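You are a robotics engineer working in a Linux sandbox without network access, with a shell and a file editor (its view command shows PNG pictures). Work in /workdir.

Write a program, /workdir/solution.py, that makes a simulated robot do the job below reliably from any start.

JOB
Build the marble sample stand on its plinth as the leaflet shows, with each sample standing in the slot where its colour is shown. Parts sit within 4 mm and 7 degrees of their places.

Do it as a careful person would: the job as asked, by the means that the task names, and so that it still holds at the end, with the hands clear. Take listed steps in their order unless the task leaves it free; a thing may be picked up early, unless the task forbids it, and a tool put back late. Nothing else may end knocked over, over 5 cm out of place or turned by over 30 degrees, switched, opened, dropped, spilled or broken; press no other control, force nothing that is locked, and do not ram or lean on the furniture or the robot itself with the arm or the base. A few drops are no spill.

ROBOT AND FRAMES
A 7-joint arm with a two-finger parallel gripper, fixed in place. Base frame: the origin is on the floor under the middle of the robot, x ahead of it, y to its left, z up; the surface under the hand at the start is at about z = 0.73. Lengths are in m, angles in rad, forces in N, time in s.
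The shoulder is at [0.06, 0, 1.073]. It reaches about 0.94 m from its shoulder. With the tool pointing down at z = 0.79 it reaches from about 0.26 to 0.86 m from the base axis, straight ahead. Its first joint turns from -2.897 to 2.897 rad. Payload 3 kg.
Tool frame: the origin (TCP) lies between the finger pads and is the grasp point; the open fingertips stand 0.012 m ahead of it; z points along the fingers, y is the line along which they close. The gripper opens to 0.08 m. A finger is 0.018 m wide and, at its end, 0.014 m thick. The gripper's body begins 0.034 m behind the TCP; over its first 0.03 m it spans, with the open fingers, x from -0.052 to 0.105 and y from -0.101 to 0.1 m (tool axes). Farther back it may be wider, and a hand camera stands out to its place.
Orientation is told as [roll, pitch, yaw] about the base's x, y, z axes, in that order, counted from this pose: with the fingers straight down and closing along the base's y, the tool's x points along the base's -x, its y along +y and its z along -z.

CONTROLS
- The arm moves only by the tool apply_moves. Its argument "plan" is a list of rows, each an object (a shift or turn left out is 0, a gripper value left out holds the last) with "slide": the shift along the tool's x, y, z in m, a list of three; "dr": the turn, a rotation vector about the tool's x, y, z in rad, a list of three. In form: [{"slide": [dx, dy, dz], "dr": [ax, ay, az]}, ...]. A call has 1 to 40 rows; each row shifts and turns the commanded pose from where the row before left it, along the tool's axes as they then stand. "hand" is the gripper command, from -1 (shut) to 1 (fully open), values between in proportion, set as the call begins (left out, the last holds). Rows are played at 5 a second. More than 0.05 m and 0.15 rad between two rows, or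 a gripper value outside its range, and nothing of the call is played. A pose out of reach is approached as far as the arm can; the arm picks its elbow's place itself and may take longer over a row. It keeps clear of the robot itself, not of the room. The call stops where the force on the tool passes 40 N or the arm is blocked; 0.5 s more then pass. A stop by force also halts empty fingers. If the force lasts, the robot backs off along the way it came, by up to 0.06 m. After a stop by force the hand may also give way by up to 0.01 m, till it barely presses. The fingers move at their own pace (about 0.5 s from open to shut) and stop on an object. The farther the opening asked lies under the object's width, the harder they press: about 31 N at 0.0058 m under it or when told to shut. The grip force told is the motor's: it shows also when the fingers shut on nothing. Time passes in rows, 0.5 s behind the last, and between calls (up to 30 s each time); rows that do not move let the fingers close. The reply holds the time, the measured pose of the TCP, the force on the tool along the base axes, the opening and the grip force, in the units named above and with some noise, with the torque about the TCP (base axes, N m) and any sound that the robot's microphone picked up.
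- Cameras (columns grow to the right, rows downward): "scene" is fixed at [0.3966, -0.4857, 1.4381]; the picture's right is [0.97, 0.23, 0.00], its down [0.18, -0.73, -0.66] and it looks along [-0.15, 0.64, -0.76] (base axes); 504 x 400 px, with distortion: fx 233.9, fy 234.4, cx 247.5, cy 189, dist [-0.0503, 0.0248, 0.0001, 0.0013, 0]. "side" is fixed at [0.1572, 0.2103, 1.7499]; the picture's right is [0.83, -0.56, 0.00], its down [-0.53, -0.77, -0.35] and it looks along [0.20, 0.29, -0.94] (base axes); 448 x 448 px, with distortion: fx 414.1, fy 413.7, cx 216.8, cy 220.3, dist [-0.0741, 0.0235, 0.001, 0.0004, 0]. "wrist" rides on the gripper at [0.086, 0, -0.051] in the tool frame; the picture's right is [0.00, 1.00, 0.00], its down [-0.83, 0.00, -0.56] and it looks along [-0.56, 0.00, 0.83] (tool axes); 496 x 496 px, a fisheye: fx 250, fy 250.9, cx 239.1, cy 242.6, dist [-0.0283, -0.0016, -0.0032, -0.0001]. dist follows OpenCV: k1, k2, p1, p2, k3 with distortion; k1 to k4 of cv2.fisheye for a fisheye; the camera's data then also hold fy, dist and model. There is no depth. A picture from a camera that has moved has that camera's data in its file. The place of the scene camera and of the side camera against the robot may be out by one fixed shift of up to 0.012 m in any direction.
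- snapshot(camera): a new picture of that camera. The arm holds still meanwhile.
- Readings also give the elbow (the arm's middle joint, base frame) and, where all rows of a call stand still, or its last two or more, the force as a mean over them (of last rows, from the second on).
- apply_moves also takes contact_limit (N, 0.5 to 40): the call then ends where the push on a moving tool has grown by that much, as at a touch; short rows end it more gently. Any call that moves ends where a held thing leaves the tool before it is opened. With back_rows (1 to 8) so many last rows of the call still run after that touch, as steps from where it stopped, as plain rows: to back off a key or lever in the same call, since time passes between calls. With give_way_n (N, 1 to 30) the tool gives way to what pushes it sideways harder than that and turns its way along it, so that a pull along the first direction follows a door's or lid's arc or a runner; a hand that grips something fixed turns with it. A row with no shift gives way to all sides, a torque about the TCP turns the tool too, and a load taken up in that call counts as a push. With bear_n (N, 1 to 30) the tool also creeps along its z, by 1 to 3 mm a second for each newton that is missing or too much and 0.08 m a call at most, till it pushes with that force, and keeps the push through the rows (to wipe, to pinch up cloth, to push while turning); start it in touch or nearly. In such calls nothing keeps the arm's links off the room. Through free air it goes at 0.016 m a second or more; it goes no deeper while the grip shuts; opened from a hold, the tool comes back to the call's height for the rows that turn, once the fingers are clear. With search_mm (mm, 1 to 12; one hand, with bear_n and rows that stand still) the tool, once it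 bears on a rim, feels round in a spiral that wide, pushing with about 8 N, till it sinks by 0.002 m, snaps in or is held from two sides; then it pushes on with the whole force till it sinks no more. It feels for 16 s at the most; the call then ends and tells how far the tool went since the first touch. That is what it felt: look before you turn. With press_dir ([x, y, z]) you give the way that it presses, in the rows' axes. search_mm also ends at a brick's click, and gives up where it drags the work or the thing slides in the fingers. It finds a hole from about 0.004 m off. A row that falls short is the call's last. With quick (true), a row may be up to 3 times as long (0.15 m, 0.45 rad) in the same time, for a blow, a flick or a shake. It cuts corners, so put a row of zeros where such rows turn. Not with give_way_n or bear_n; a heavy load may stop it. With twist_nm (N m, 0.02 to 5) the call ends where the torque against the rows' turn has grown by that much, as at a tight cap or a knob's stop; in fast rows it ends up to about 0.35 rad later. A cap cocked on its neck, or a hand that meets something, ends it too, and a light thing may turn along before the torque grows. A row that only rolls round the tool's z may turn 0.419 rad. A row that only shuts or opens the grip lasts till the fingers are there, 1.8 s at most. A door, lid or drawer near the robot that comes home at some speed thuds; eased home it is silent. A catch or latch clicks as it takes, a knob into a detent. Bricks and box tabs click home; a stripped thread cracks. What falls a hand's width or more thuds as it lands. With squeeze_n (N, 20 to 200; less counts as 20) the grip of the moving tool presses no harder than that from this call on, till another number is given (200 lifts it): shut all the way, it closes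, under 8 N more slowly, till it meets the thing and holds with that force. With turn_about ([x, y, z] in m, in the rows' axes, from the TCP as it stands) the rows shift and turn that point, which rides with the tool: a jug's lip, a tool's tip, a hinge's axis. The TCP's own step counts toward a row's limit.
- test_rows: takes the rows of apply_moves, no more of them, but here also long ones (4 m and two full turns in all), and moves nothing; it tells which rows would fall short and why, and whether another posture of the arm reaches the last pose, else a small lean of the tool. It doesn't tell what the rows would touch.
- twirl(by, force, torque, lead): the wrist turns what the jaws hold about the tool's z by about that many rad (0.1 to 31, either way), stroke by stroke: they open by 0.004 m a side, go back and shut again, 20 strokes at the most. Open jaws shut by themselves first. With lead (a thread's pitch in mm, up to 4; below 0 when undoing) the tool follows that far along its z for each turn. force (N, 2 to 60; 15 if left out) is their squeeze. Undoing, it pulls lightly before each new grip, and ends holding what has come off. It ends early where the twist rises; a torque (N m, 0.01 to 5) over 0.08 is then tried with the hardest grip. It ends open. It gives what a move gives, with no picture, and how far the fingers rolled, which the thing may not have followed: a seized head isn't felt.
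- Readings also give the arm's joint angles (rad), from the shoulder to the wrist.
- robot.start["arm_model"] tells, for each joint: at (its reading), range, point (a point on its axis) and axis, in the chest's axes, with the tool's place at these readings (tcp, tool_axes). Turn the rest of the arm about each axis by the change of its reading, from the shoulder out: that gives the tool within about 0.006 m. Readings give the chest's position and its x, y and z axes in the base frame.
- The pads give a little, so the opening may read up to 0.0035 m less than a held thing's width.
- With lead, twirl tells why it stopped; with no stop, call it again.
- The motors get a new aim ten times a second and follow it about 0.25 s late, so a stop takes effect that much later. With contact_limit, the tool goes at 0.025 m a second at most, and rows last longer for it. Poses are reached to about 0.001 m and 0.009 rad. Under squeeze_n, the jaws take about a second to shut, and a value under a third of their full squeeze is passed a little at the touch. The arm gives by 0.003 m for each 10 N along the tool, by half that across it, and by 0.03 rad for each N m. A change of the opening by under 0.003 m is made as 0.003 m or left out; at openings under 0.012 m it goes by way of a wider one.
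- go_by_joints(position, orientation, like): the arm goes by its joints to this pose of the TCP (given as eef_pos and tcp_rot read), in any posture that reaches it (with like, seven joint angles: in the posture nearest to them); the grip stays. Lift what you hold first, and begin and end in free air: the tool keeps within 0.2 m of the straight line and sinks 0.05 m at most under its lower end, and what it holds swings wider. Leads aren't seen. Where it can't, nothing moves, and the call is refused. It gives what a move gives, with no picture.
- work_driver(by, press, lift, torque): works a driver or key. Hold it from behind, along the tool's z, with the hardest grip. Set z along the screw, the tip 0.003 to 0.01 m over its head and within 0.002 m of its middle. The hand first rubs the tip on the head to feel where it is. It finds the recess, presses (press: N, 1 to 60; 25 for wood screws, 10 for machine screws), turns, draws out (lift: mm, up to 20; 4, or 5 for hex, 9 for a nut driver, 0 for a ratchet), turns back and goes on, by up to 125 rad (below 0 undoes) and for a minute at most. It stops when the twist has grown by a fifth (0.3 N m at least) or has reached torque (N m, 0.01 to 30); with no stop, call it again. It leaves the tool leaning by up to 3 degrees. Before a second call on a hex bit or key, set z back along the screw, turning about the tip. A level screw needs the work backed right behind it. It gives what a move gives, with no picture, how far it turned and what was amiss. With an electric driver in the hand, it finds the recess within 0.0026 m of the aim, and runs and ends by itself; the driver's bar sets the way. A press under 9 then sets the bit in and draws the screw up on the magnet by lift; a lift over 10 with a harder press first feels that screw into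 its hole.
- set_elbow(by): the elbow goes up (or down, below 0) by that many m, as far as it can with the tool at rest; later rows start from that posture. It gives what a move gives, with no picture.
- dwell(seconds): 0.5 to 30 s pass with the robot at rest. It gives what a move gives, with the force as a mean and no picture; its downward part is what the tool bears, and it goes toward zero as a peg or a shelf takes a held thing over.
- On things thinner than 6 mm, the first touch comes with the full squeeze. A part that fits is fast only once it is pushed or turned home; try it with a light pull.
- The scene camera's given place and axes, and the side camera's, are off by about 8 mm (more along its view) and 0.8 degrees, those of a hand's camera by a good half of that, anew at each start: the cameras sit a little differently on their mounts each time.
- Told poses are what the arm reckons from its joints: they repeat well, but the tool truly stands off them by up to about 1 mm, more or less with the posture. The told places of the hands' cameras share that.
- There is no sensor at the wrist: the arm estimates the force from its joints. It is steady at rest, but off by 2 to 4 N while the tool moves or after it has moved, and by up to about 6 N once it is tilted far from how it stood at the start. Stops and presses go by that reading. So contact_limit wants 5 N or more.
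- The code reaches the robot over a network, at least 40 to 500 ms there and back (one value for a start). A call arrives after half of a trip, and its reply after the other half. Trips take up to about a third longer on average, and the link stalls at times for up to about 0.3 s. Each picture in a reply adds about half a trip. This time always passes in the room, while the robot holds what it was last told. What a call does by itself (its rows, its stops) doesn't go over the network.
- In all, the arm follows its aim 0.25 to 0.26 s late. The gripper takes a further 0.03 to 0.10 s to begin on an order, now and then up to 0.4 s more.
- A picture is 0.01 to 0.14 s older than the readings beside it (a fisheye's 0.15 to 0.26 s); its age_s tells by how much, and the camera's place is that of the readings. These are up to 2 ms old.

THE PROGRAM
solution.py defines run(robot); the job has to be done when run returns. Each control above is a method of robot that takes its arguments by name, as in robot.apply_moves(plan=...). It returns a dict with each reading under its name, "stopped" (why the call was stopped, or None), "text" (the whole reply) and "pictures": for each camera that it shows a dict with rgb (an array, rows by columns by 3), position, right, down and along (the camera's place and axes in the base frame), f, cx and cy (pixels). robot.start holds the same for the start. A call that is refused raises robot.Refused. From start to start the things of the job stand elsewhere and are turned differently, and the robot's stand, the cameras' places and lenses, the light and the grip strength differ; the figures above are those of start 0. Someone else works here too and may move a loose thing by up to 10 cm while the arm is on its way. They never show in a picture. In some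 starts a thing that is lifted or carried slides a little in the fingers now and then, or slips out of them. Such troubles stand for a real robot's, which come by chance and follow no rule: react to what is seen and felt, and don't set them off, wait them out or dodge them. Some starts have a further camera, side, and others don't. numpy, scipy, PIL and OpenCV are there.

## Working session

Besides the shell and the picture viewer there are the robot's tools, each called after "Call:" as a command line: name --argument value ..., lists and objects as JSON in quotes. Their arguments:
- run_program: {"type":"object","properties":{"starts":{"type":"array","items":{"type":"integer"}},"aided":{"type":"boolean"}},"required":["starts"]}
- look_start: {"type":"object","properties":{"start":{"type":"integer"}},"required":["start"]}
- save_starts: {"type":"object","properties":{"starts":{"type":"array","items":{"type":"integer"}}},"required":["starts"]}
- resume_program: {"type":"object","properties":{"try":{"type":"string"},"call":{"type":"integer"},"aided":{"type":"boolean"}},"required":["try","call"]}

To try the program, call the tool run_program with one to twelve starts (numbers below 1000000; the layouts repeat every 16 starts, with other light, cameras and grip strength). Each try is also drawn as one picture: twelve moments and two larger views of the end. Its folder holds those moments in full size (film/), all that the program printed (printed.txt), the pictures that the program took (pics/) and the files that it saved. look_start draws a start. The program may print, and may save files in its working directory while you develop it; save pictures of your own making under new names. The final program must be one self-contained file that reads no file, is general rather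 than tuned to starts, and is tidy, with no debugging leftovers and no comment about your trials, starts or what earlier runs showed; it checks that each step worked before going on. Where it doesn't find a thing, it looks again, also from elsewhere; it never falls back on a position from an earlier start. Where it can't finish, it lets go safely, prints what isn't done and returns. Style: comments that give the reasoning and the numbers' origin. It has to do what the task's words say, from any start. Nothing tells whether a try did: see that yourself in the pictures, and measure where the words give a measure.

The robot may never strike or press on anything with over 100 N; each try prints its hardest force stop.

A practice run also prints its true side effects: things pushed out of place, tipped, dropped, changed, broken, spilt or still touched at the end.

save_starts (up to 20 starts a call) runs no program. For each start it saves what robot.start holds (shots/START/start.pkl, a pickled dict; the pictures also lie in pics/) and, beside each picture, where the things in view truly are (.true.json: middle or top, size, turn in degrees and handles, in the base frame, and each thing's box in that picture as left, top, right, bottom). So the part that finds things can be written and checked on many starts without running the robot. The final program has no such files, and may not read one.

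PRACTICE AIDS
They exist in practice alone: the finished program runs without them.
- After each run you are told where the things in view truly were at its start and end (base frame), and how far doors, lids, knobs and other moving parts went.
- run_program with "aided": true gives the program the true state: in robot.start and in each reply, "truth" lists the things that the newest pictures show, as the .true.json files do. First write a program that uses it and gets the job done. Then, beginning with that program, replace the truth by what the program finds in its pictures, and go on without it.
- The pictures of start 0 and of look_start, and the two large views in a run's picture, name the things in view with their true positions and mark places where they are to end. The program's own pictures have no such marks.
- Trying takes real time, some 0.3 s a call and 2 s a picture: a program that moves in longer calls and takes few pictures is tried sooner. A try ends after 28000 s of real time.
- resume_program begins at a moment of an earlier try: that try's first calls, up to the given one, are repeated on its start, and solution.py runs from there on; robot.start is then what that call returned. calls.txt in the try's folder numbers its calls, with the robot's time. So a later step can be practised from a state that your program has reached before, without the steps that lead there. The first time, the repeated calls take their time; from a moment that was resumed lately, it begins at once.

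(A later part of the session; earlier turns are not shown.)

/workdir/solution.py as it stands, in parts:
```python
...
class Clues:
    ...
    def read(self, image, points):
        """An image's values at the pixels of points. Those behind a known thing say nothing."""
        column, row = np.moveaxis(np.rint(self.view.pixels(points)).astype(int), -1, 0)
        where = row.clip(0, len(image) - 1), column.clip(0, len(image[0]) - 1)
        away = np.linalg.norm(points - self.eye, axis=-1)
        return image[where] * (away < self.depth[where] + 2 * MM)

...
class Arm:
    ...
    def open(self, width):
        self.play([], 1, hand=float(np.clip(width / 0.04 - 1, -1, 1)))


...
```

Call:
run_program --starts '[224,225,226,227,240,241,242,243]'

```text
start 224: the program ran to its end; ended at 577 s after 336 calls; force stops 0; side effects: none; picture: runs/031_start224/film.png
truly, at the start (base frame, m): stepped cheek middle [0.668, 0.485, 0.823], turned -49.0 degrees; stepped cheek middle [0.712, 0.436, 0.823], turned -49.0 degrees; slotted rail middle [0.465, 0.214, 0.742], turned -176.0 degrees; slotted rail middle [0.603, 0.313, 0.742], turned -61.0 degrees; header sign middle [0.233, 0.802, 0.759], turned -54.0 degrees; black marble sample middle [0.141, 0.734, 0.761], turned -54.0 degrees; yellow marble sample middle [0.234, 0.701, 0.761], turned -54.0 degrees; green marble sample middle [0.136, 0.833, 0.761], turned -54.0 degrees; red marble sample middle [0.185, 0.767, 0.761], turned -54.0 degrees; white marble sample middle [0.145, 0.635, 0.761], turned -54.0 degrees; blue marble sample middle [0.096, 0.701, 0.761], turned -54.0 degrees; brown marble sample middle [0.189, 0.668, 0.761], turned -54.0 degrees; pink marble sample middle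 [0.048, 0.767, 0.761], turned -54.0 degrees; grey marble sample middle [0.092, 0.8, 0.761], turned -54.0 degrees; sample holder middle [0.165, 0.752, 0.739], turned -54.0 degrees; white marble tile middle [-0.024, 0.848, 0.737], turned -49.0 degrees
truly, at the end (base frame, m): stepped cheek middle [0.363, 0.652, 0.823], turned -45.0 degrees; stepped cheek middle [0.511, 0.505, 0.823], turned -45.0 degrees; slotted rail middle [0.414, 0.555, 0.782], turned -45.0 degrees; slotted rail middle [0.447, 0.588, 0.824], turned -45.0 degrees; header sign middle [0.47, 0.611, 0.903], turned -45.0 degrees; black marble sample middle [0.339, 0.567, 0.765], turned -44.0 degrees; yellow marble sample middle [0.382, 0.524, 0.765], turned -45.0 degrees; green marble sample middle [0.426, 0.479, 0.765], turned -45.0 degrees; red marble sample middle [0.37, 0.599, 0.807], turned -45.0 degrees; white marble sample middle [0.413, 0.555, 0.807], turned -45.0 degrees; blue marble sample middle [0.457, 0.511, 0.807], turned -45.0 degrees; brown marble sample middle [0.402, 0.632, 0.849], turned -45.0 degrees; pink marble sample middle [0.446, 0.588, 0.849], turned -45.0 degrees; grey marble sample middle [0.491, 0.545, 0.849], turned -45.0 degrees; stand plinth middle [0.423, 0.564, 0.741], turned -45.0 degrees; sample holder middle [0.165, 0.752, 0.739], turned -54.0 degrees
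The stand is built, and every part was seen in its place.

start 225: the program ran to its end; ended at 559 s after 335 calls; force stops 0; side effects: none; picture: runs/031_start225/film.png
truly, at the start (base frame, m): stepped cheek middle [0.727, -0.338, 0.823], turned -104.0 degrees; stepped cheek middle [0.711, -0.402, 0.823], turned -104.0 degrees; slotted rail middle [0.421, -0.282, 0.742], turned 169.0 degrees; slotted rail middle [0.605, -0.364, 0.742], turned -91.0 degrees; header sign middle [0.625, 0.187, 0.759], turned -97.0 degrees; black marble sample middle [0.511, 0.201, 0.761], turned -97.0 degrees; yellow marble sample middle [0.556, 0.113, 0.761], turned -97.0 degrees; green marble sample middle [0.576, 0.275, 0.761], turned -97.0 degrees; red marble sample middle [0.566, 0.194, 0.761], turned -97.0 degrees; white marble sample middle [0.447, 0.127, 0.761], turned -97.0 degrees; blue marble sample middle [0.457, 0.208, 0.761], turned -97.0 degrees; brown marble sample middle [0.501, 0.12, 0.761], turned -97.0 degrees; pink marble sample middle [0.467, 0.289, 0.761], turned -97.0 degrees; grey marble sample middle [0.522, 0.282, 0.761], turned -97.0 degrees; stand plinth middle [0.648, -0.1, 0.741], turned -90.0 degrees; cheek holder middle [0.719, -0.37, 0.742], turned -104.0 degrees
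truly, at the end (base frame, m): stepped cheek middle [0.668, 0.004, 0.823], turned -90.0 degrees; stepped cheek middle [0.668, -0.204, 0.823], turned -90.0 degrees; slotted rail middle [0.636, -0.1, 0.782], turned -90.0 degrees; slotted rail middle [0.681, -0.1, 0.824], turned -90.0 degrees; header sign middle [0.714, -0.1, 0.903], turned -90.0 degrees; black marble sample middle [0.59, -0.038, 0.765], turned -90.0 degrees; yellow marble sample middle [0.59, -0.1, 0.765], turned -90.0 degrees; green marble sample middle [0.59, -0.161, 0.765], turned -90.0 degrees; red marble sample middle [0.636, -0.039, 0.807], turned -90.0 degrees; white marble sample middle [0.636, -0.1, 0.807], turned -89.0 degrees; blue marble sample middle [0.636, -0.162, 0.807], turned -90.0 degrees; brown marble sample middle [0.681, -0.038, 0.849], turned -90.0 degrees; pink marble sample middle [0.681, -0.1, 0.849], turned -89.0 degrees; grey marble sample middle [0.681, -0.162, 0.849], turned -90.0 degrees; stand plinth middle [0.648, -0.1, 0.741], turned -90.0 degrees; sample holder middle [0.541, 0.197, 0.739], turned -97.0 degrees
The stand is built, and every part was seen in its place.

start 226: the program ran to its end; ended at 616 s after 363 calls; force stops 0; side effects: none; picture: runs/031_start226/film.png
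truly, at the start (base frame, m): stepped cheek middle [0.857, -0.198, 0.823], turned -117.0 degrees; stepped cheek middle [0.827, -0.257, 0.823], turned -117.0 degrees; slotted rail middle [0.417, -0.071, 0.742], turned 59.0 degrees; slotted rail middle [0.659, -0.316, 0.742], turned -121.0 degrees; header sign middle [0.754, 0.243, 0.759], turned -95.0 degrees; black marble sample middle [0.64, 0.253, 0.761], turned -95.0 degrees; yellow marble sample middle [0.688, 0.166, 0.761], turned -95.0 degrees; green marble sample middle [0.701, 0.33, 0.761], turned -95.0 degrees; red marble sample middle [0.695, 0.248, 0.761], turned -95.0 degrees; white marble sample middle [0.578, 0.175, 0.761], turned -95.0 degrees; blue marble sample middle [0.585, 0.257, 0.761], turned -95.0 degrees; brown marble sample middle [0.633, 0.171, 0.761], turned -95.0 degrees; pink marble sample middle [0.592, 0.339, 0.761], turned -95.0 degrees; grey marble sample middle [0.647, 0.334, 0.761], turned -95.0 degrees; stand plinth middle [0.648, -0.05, 0.741], turned -90.0 degrees
truly, at the end (base frame, m): stepped cheek middle [0.668, 0.054, 0.823], turned -90.0 degrees; stepped cheek middle [0.668, -0.154, 0.823], turned -90.0 degrees; slotted rail middle [0.636, -0.05, 0.782], turned 90.0 degrees; slotted rail middle [0.681, -0.05, 0.824], turned -90.0 degrees; header sign middle [0.714, -0.05, 0.903], turned -90.0 degrees; black marble sample middle [0.59, 0.013, 0.765], turned -90.0 degrees; yellow marble sample middle [0.59, -0.05, 0.765], turned -90.0 degrees; green marble sample middle [0.59, -0.112, 0.765], turned -89.0 degrees; red marble sample middle [0.636, 0.012, 0.807], turned -90.0 degrees; white marble sample middle [0.636, -0.05, 0.807], turned -90.0 degrees; blue marble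 sample middle [0.636, -0.112, 0.807], turned -90.0 degrees; brown marble sample middle [0.682, 0.011, 0.849], turned -90.0 degrees; pink marble sample middle [0.681, -0.05, 0.849], turned -90.0 degrees; grey marble sample middle [0.682, -0.113, 0.849], turned -90.0 degrees; stand plinth middle [0.648, -0.05, 0.741], turned -90.0 degrees; sample holder middle [0.67, 0.25, 0.739], turned -95.0 degrees
The centre sample of the front row: the arm fell short of its aim.
The stand is built, and every part was seen in its place.

start 227: the program ran to its end; ended at 553 s after 358 calls; force stops 0; side effects: none; picture: runs/031_start227/film.png
truly, at the start (base frame, m): stepped cheek middle [0.762, 0.419, 0.823], turned -52.0 degrees; stepped cheek middle [0.803, 0.368, 0.823], turned -52.0 degrees; slotted rail middle [0.513, 0.164, 0.742], turned 134.0 degrees; slotted rail middle [0.709, 0.221, 0.742], turned -59.0 degrees; header sign middle [0.404, 0.745, 0.759], turned -48.0 degrees; black marble sample middle [0.319, 0.667, 0.761], turned -48.0 degrees; yellow marble sample middle [0.415, 0.644, 0.761], turned -48.0 degrees; green marble sample middle [0.305, 0.765, 0.761], turned -48.0 degrees; red marble sample middle [0.36, 0.704, 0.761], turned -48.0 degrees; white marble sample middle [0.334, 0.57, 0.761], turned -48.0 degrees; blue marble sample middle [0.279, 0.63, 0.761], turned -48.0 degrees; brown marble sample middle [0.375, 0.607, 0.761], turned -48.0 degrees; pink marble sample middle [0.224, 0.691, 0.761], turned -48.0 degrees; grey marble sample middle [0.264, 0.728, 0.761], turned -48.0 degrees; stand plinth middle [0.529, 0.458, 0.741], turned -45.0 degrees
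truly, at the end (base frame, m): stepped cheek middle [0.469, 0.545, 0.823], turned -45.0 degrees; stepped cheek middle [0.616, 0.398, 0.823], turned -45.0 degrees; slotted rail middle [0.52, 0.449, 0.782], turned 135.0 degrees; slotted rail middle [0.552, 0.482, 0.824], turned -45.0 degrees; header sign middle [0.576, 0.505, 0.903], turned -45.0 degrees; black marble sample middle [0.444, 0.461, 0.765], turned -45.0 degrees; yellow marble sample middle [0.488, 0.417, 0.765], turned -45.0 degrees; green marble sample middle [0.531, 0.373, 0.765], turned -45.0 degrees; red marble sample middle [0.477, 0.493, 0.807], turned -45.0 degrees; white marble sample middle [0.52, 0.449, 0.807], turned -44.0 degrees; blue marble sample middle [0.564, 0.405, 0.807], turned -45.0 degrees; brown marble sample middle [0.509, 0.525, 0.849], turned -45.0 degrees; pink marble sample middle [0.552, 0.482, 0.849], turned -45.0 degrees; grey marble sample middle [0.596, 0.438, 0.849], turned -45.0 degrees; stand plinth middle [0.529, 0.458, 0.741], turned -45.0 degrees; sample holder middle [0.342, 0.688, 0.739], turned -48.0 degrees
The stand is built, and every part was seen in its place.

start 240: the program ran to its end; ended at 653 s after 383 calls; force stops 0; side effects: none; picture: runs/031_start240/film.png
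truly, at the start (base frame, m): stepped cheek middle [0.668, 0.485, 0.823], turned -49.0 degrees; stepped cheek middle [0.712, 0.436, 0.823], turned -49.0 degrees; slotted rail middle [0.465, 0.214, 0.742], turned -176.0 degrees; slotted rail middle [0.603, 0.313, 0.742], turned -61.0 degrees; header sign middle [0.233, 0.802, 0.759], turned -54.0 degrees; black marble sample middle [0.141, 0.734, 0.761], turned -54.0 degrees; yellow marble sample middle [0.234, 0.701, 0.761], turned -54.0 degrees; green marble sample middle [0.136, 0.833, 0.761], turned -54.0 degrees; red marble sample middle [0.185, 0.767, 0.761], turned -54.0 degrees; white marble sample middle [0.145, 0.635, 0.761], turned -54.0 degrees; blue marble sample middle [0.096, 0.701, 0.761], turned -54.0 degrees; brown marble sample middle [0.189, 0.668, 0.761], turned -54.0 degrees; pink marble sample middle [0.048, 0.767, 0.761], turned -54.0 degrees; grey marble sample middle [0.092, 0.8, 0.761], turned -54.0 degrees; stand plinth middle [0.423, 0.564, 0.741], turned -45.0 degrees; cheek holder middle [0.69, 0.46, 0.742], turned -49.0 degrees
truly, at the end (base frame, m): stepped cheek middle [0.364, 0.652, 0.823], turned -45.0 degrees; stepped cheek middle [0.511, 0.505, 0.823], turned -45.0 degrees; slotted rail middle [0.415, 0.556, 0.782], turned -45.0 degrees; slotted rail middle [0.447, 0.588, 0.824], turned -45.0 degrees; header sign middle [0.471, 0.612, 0.903], turned -45.0 degrees; black marble sample middle [0.338, 0.567, 0.765], turned -45.0 degrees; yellow marble sample middle [0.381, 0.523, 0.765], turned -45.0 degrees; green marble sample middle [0.425, 0.479, 0.765], turned -45.0 degrees; red marble sample middle [0.371, 0.601, 0.807], turned -45.0 degrees; white marble sample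 middle [0.415, 0.556, 0.807], turned -45.0 degrees; blue marble sample middle [0.458, 0.513, 0.807], turned -45.0 degrees; brown marble sample middle [0.403, 0.632, 0.849], turned -45.0 degrees; pink marble sample middle [0.447, 0.588, 0.849], turned -45.0 degrees; grey marble sample middle [0.49, 0.544, 0.849], turned -45.0 degrees; stand plinth middle [0.423, 0.564, 0.741], turned -45.0 degrees; sample holder middle [0.165, 0.752, 0.739], turned -54.0 degrees
The front rail: it is not where it was.
The back rail: it does not come up.
The right sample of the back row: the arm was stopped on its way (stopped in row 2: the held thing left the tool; the commanded pose is now the measured one).
The stand is built, and every part was seen in its place.

start 241: the program ran to its end; ended at 542 s after 327 calls; force stops 0; side effects: none; picture: runs/031_start241/film.png
truly, at the start (base frame, m): stepped cheek middle [0.727, -0.338, 0.823], turned -104.0 degrees; stepped cheek middle [0.711, -0.402, 0.823], turned -104.0 degrees; slotted rail middle [0.421, -0.282, 0.742], turned 169.0 degrees; slotted rail middle [0.605, -0.364, 0.742], turned -91.0 degrees; header sign middle [0.626, 0.186, 0.759], turned -97.0 degrees; black marble sample middle [0.511, 0.201, 0.761], turned -97.0 degrees; yellow marble sample middle [0.556, 0.113, 0.761], turned -97.0 degrees; green marble sample middle [0.576, 0.275, 0.761], turned -97.0 degrees; red marble sample middle [0.566, 0.194, 0.761], turned -97.0 degrees; white marble sample middle [0.447, 0.126, 0.761], turned -97.0 degrees; blue marble sample middle [0.457, 0.208, 0.761], turned -97.0 degrees; brown marble sample middle [0.501, 0.119, 0.761], turned -97.0 degrees; pink marble sample middle [0.467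, 0.289, 0.761], turned -97.0 degrees; grey marble sample middle [0.522, 0.282, 0.761], turned -97.0 degrees; stand plinth middle [0.648, -0.1, 0.741], turned -90.0 degrees; sample holder middle [0.541, 0.197, 0.739], turned -97.0 degrees
truly, at the end (base frame, m): stepped cheek middle [0.668, 0.004, 0.823], turned -90.0 degrees; stepped cheek middle [0.668, -0.204, 0.823], turned -90.0 degrees; slotted rail middle [0.635, -0.1, 0.782], turned -90.0 degrees; slotted rail middle [0.681, -0.1, 0.824], turned -90.0 degrees; header sign middle [0.714, -0.1, 0.903], turned -90.0 degrees; black marble sample middle [0.59, -0.038, 0.765], turned -90.0 degrees; yellow marble sample middle [0.59, -0.1, 0.765], turned -90.0 degrees; green marble sample middle [0.59, -0.162, 0.765], turned -90.0 degrees; red marble sample middle [0.635, -0.038, 0.807], turned -90.0 degrees; white marble sample middle [0.635, -0.1, 0.807], turned -90.0 degrees; blue marble sample middle [0.635, -0.162, 0.807], turned -90.0 degrees; brown marble sample middle [0.681, -0.039, 0.849], turned -90.0 degrees; pink marble sample middle [0.681, -0.1, 0.849], turned -90.0 degrees; grey marble sample middle [0.682, -0.162, 0.849], turned -90.0 degrees; stand plinth middle [0.648, -0.1, 0.741], turned -90.0 degrees; sample holder middle [0.541, 0.197, 0.739], turned -97.0 degrees
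The stand is built, and every part was seen in its place.

start 242: the program ran to its end; ended at 648 s after 365 calls; force stops 0; side effects: none; picture: runs/031_start242/film.png
truly, at the start (base frame, m): stepped cheek middle [0.857, -0.198, 0.823], turned -117.0 degrees; stepped cheek middle [0.827, -0.257, 0.823], turned -117.0 degrees; slotted rail middle [0.417, -0.071, 0.742], turned 59.0 degrees; slotted rail middle [0.659, -0.316, 0.742], turned -121.0 degrees; header sign middle [0.755, 0.243, 0.759], turned -95.0 degrees; black marble sample middle [0.64, 0.252, 0.761], turned -95.0 degrees; yellow marble sample middle [0.688, 0.166, 0.761], turned -95.0 degrees; green marble sample middle [0.702, 0.329, 0.761], turned -95.0 degrees; red marble sample middle [0.695, 0.248, 0.761], turned -95.0 degrees; white marble sample middle [0.578, 0.175, 0.761], turned -95.0 degrees; blue marble sample middle [0.585, 0.257, 0.761], turned -95.0 degrees; brown marble sample middle [0.633, 0.171, 0.761], turned -95.0 degrees; pink marble sample middle [0.592, 0.339, 0.761], turned -95.0 degrees; grey marble sample middle [0.647, 0.334, 0.761], turned -95.0 degrees; stand plinth middle [0.648, -0.05, 0.741], turned -90.0 degrees
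truly, at the end (base frame, m): stepped cheek middle [0.668, 0.054, 0.823], turned -90.0 degrees; stepped cheek middle [0.668, -0.154, 0.823], turned -90.0 degrees; slotted rail middle [0.636, -0.05, 0.782], turned 90.0 degrees; slotted rail middle [0.681, -0.051, 0.824], turned -90.0 degrees; header sign middle [0.714, -0.051, 0.903], turned -90.0 degrees; black marble sample middle [0.59, 0.013, 0.765], turned -90.0 degrees; yellow marble sample middle [0.59, -0.05, 0.765], turned -89.0 degrees; green marble sample middle [0.59, -0.112, 0.765], turned -90.0 degrees; red marble sample middle [0.636, 0.011, 0.807], turned -90.0 degrees; white marble sample middle [0.635, -0.05, 0.807], turned -90.0 degrees; blue marble sample middle [0.635, -0.112, 0.807], turned -90.0 degrees; brown marble sample middle [0.681, 0.011, 0.849], turned -90.0 degrees; pink marble sample middle [0.681, -0.051, 0.849], turned -90.0 degrees; grey marble sample middle [0.681, -0.113, 0.849], turned -90.0 degrees; stand plinth middle [0.648, -0.05, 0.741], turned -90.0 degrees; sample holder middle [0.67, 0.25, 0.739], turned -95.0 degrees
The right sample of the middle row: it does not come up.
The stand is built, and every part was seen in its place.

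start 243: the program ran to its end; ended at 891 s after 429 calls; force stops 0; side effects: none; picture: runs/031_start243/film.png
truly, at the start (base frame, m): stepped cheek middle [0.762, 0.419, 0.823], turned -52.0 degrees; stepped cheek middle [0.803, 0.368, 0.823], turned -52.0 degrees; slotted rail middle [0.513, 0.164, 0.742], turned 134.0 degrees; slotted rail middle [0.709, 0.221, 0.742], turned -59.0 degrees; header sign middle [0.404, 0.745, 0.759], turned -48.0 degrees; black marble sample middle [0.319, 0.667, 0.761], turned -48.0 degrees; yellow marble sample middle [0.415, 0.644, 0.761], turned -48.0 degrees; green marble sample middle [0.305, 0.765, 0.761], turned -48.0 degrees; red marble sample middle [0.36, 0.704, 0.761], turned -48.0 degrees; white marble sample middle [0.334, 0.57, 0.761], turned -48.0 degrees; blue marble sample middle [0.279, 0.63, 0.761], turned -48.0 degrees; brown marble sample middle [0.375, 0.607, 0.761], turned -48.0 degrees; pink marble sample middle [0.223, 0.691, 0.761], turned -48.0 degrees; grey marble sample middle [0.264, 0.728, 0.761], turned -48.0 degrees; white marble tile middle [0.082, 0.742, 0.737], turned -49.0 degrees; sample holder middle [0.342, 0.688, 0.739], turned -48.0 degrees
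truly, at the end (base frame, m): stepped cheek middle [0.469, 0.545, 0.823], turned -45.0 degrees; stepped cheek middle [0.617, 0.398, 0.823], turned -45.0 degrees; slotted rail middle [0.521, 0.449, 0.782], turned 135.0 degrees; slotted rail middle [0.553, 0.481, 0.824], turned -45.0 degrees; header sign middle [0.576, 0.505, 0.903], turned -45.0 degrees; black marble sample middle [0.444, 0.461, 0.765], turned -45.0 degrees; yellow marble sample middle [0.488, 0.417, 0.765], turned -45.0 degrees; green marble sample middle [0.532, 0.373, 0.765], turned -45.0 degrees; red marble sample middle [0.477, 0.493, 0.807], turned -45.0 degrees; white marble sample middle [0.521, 0.449, 0.807], turned -45.0 degrees; blue marble sample middle [0.564, 0.406, 0.807], turned -44.0 degrees; brown marble sample middle [0.509, 0.524, 0.849], turned -45.0 degrees; pink marble sample middle [0.553, 0.481, 0.849], turned -45.0 degrees; grey marble sample middle [0.597, 0.438, 0.849], turned -45.0 degrees; stand plinth middle [0.529, 0.458, 0.741], turned -45.0 degrees; cheek holder middle [0.782, 0.393, 0.742], turned -52.0 degrees
The front rail: the arm was stopped on its way (stopped in row 2: the held thing left the tool; the commanded pose is now the measured one).
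The front rail: it is not where it was.
The right sample of the middle row: the arm was stopped on its way (stopped in row 2: the held thing left the tool; the commanded pose is now the measured one).
The stand is built, and every part was seen in its place.
```

```bash
cd /workdir && head -5 runs/031_start242/calls.txt | cut -c1-250; for s in 226 240 242 243; do echo == $s; cat runs/031_start$s/printed.txt | cut -c1-200; grep -n -i 'stop\|left the\|go_by' runs/031_start$s/calls.txt | cut -c1-200 | grep -vi 'contact\|touch' | head -8; done; wc -l runs/031_start242/calls.txt
```

```text
1 3.2 s apply_moves
2 3.4 s snapshot
3 6.2 s apply_moves
4 6.4 s snapshot
5 10.3 s apply_moves
== 226
The centre sample of the front row: the arm fell short of its aim.
The stand is built, and every part was seen in its place.
228:228 404.9 s go_by_joints
== 240
The front rail: it is not where it was.
The back rail: it does not come up.
The right sample of the back row: the arm was stopped on its way (stopped in row 2: the held thing left the tool; the commanded pose is now the measured one).
The stand is built, and every part was seen in its place.
== 242
The right sample of the middle row: it does not come up.
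The stand is built, and every part was seen in its place.
== 243
The front rail: the arm was stopped on its way (stopped in row 2: the held thing left the tool; the commanded pose is now the measured one).
The front rail: it is not where it was.
The right sample of the middle row: the arm was stopped on its way (stopped in row 2: the held thing left the tool; the commanded pose is now the measured one).
The stand is built, and every part was seen in its place.
365 runs/031_start242/calls.txt
```

View /workdir/runs/031_start243/film.png

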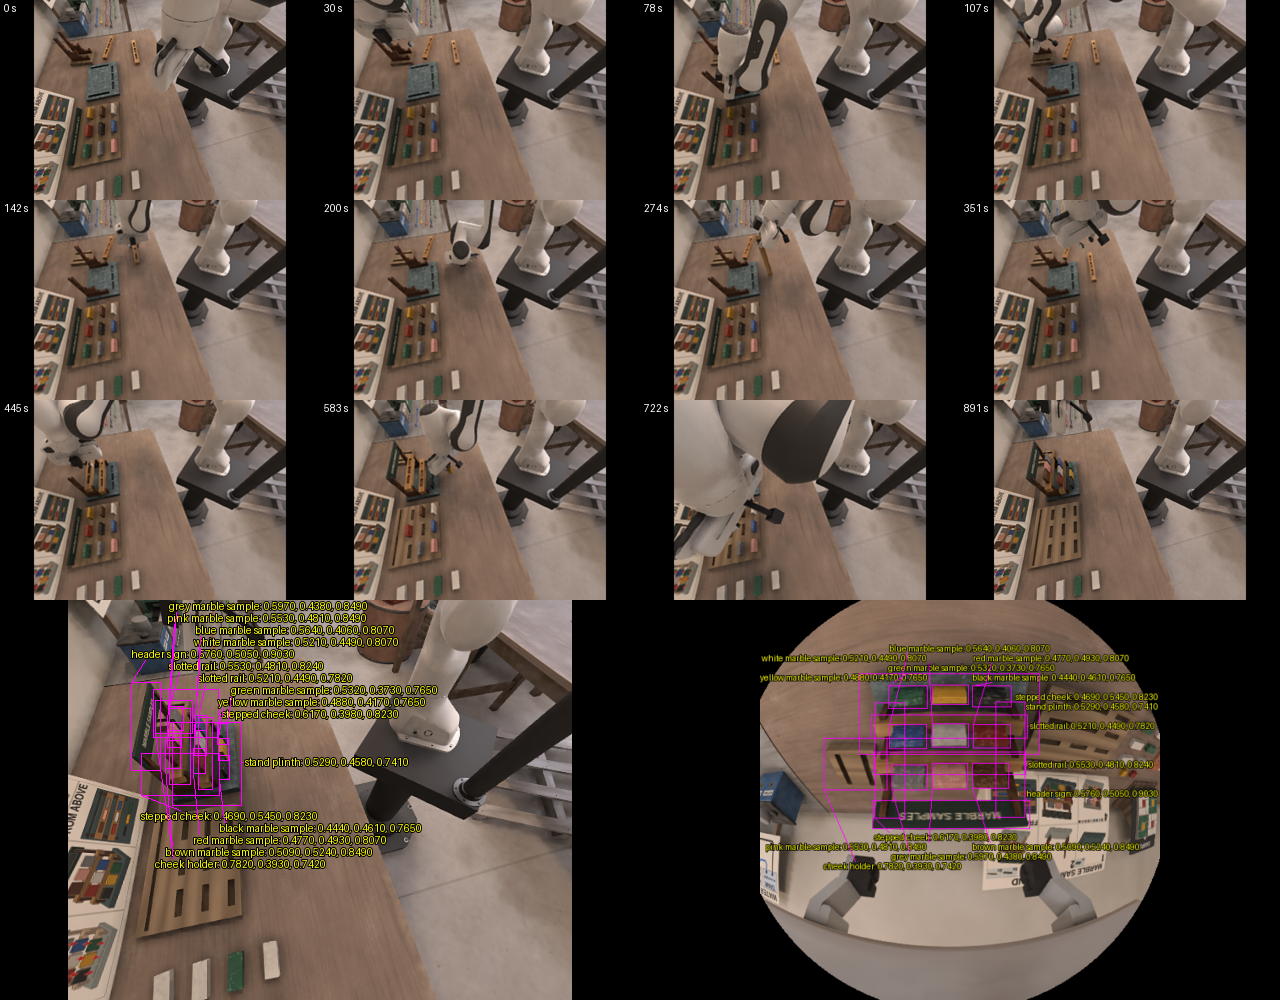

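```bash
cd /workdir && python - <<'P'
import re
s=open('/tmp/meas.py').read()
new='''R={
224:((423,564,-45),"363 652 511 505 414 555 447 588 470 611 339 567 382 524 426 479 370 599 413 555 457 511 402 632 446 588 491 545"),
225:((648,-100,-90),"668 4 668 -204 636 -100 681 -100 714 -100 590 -38 590 -100 590 -161 636 -39 636 -100 636 -162 681 -38 681 -100 681 -162"),
226:((648,-50,-90),"668 54 668 -154 636 -50 681 -50 714 -50 590 13 590 -50 590 -112 636 12 636 -50 636 -112 682 11 681 -50 682 -113"),
227:((529,458,-45),"469 545 616 398 520 449 552 482 576 505 444 461 488 417 531 373 477 493 520 449 564 405 509 525 552 482 596 438"),
240:((423,564,-45),"364 652 511 505 415 556 447 588 471 612 338 567 381 523 425 479 371 601 415 556 458 513 403 632 447 588 490 544"),
241:((648,-100,-90),"668 4 668 -204 635 -100 681 -100 714 -100 590 -38 590 -100 590 -162 635 -38 635 -100 635 -162 681 -39 681 -100 682 -162"),
242:((648,-50,-90),"668 54 668 -154 636 -50 681 -51 714 -51 590 13 590 -50 590 -112 636 11 635 -50 635 -112 681 11 681 -51 681 -113"),
243:((529,458,-45),"469 545 617 398 521 449 553 481 576 505 444 461 488 417 532 373 477 493 521 449 564 406 509 524 553 481 597 438")}
'''
exec(s[:s.index('R={')]+new+s[s.index('nom='):])
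P
cmp solution.py runs/031_start243/solution.py && cmp solution.py runs/030_start212/solution.py && echo "solution.py is the tested file"; grep -n -i 'start [0-9]\|trial\|debug\|TODO\|earlier run' solution.py; grep -c 'print(' solution.py
```

```text
224 worst offset 1.6 mm
225 worst offset 1.0 mm
226 worst offset 1.0 mm
227 worst offset 1.0 mm
240 worst offset 1.9 mm
241 worst offset 1.4 mm
242 worst offset 1.4 mm
243 worst offset 1.9 mm
solution.py is the tested file
4
```

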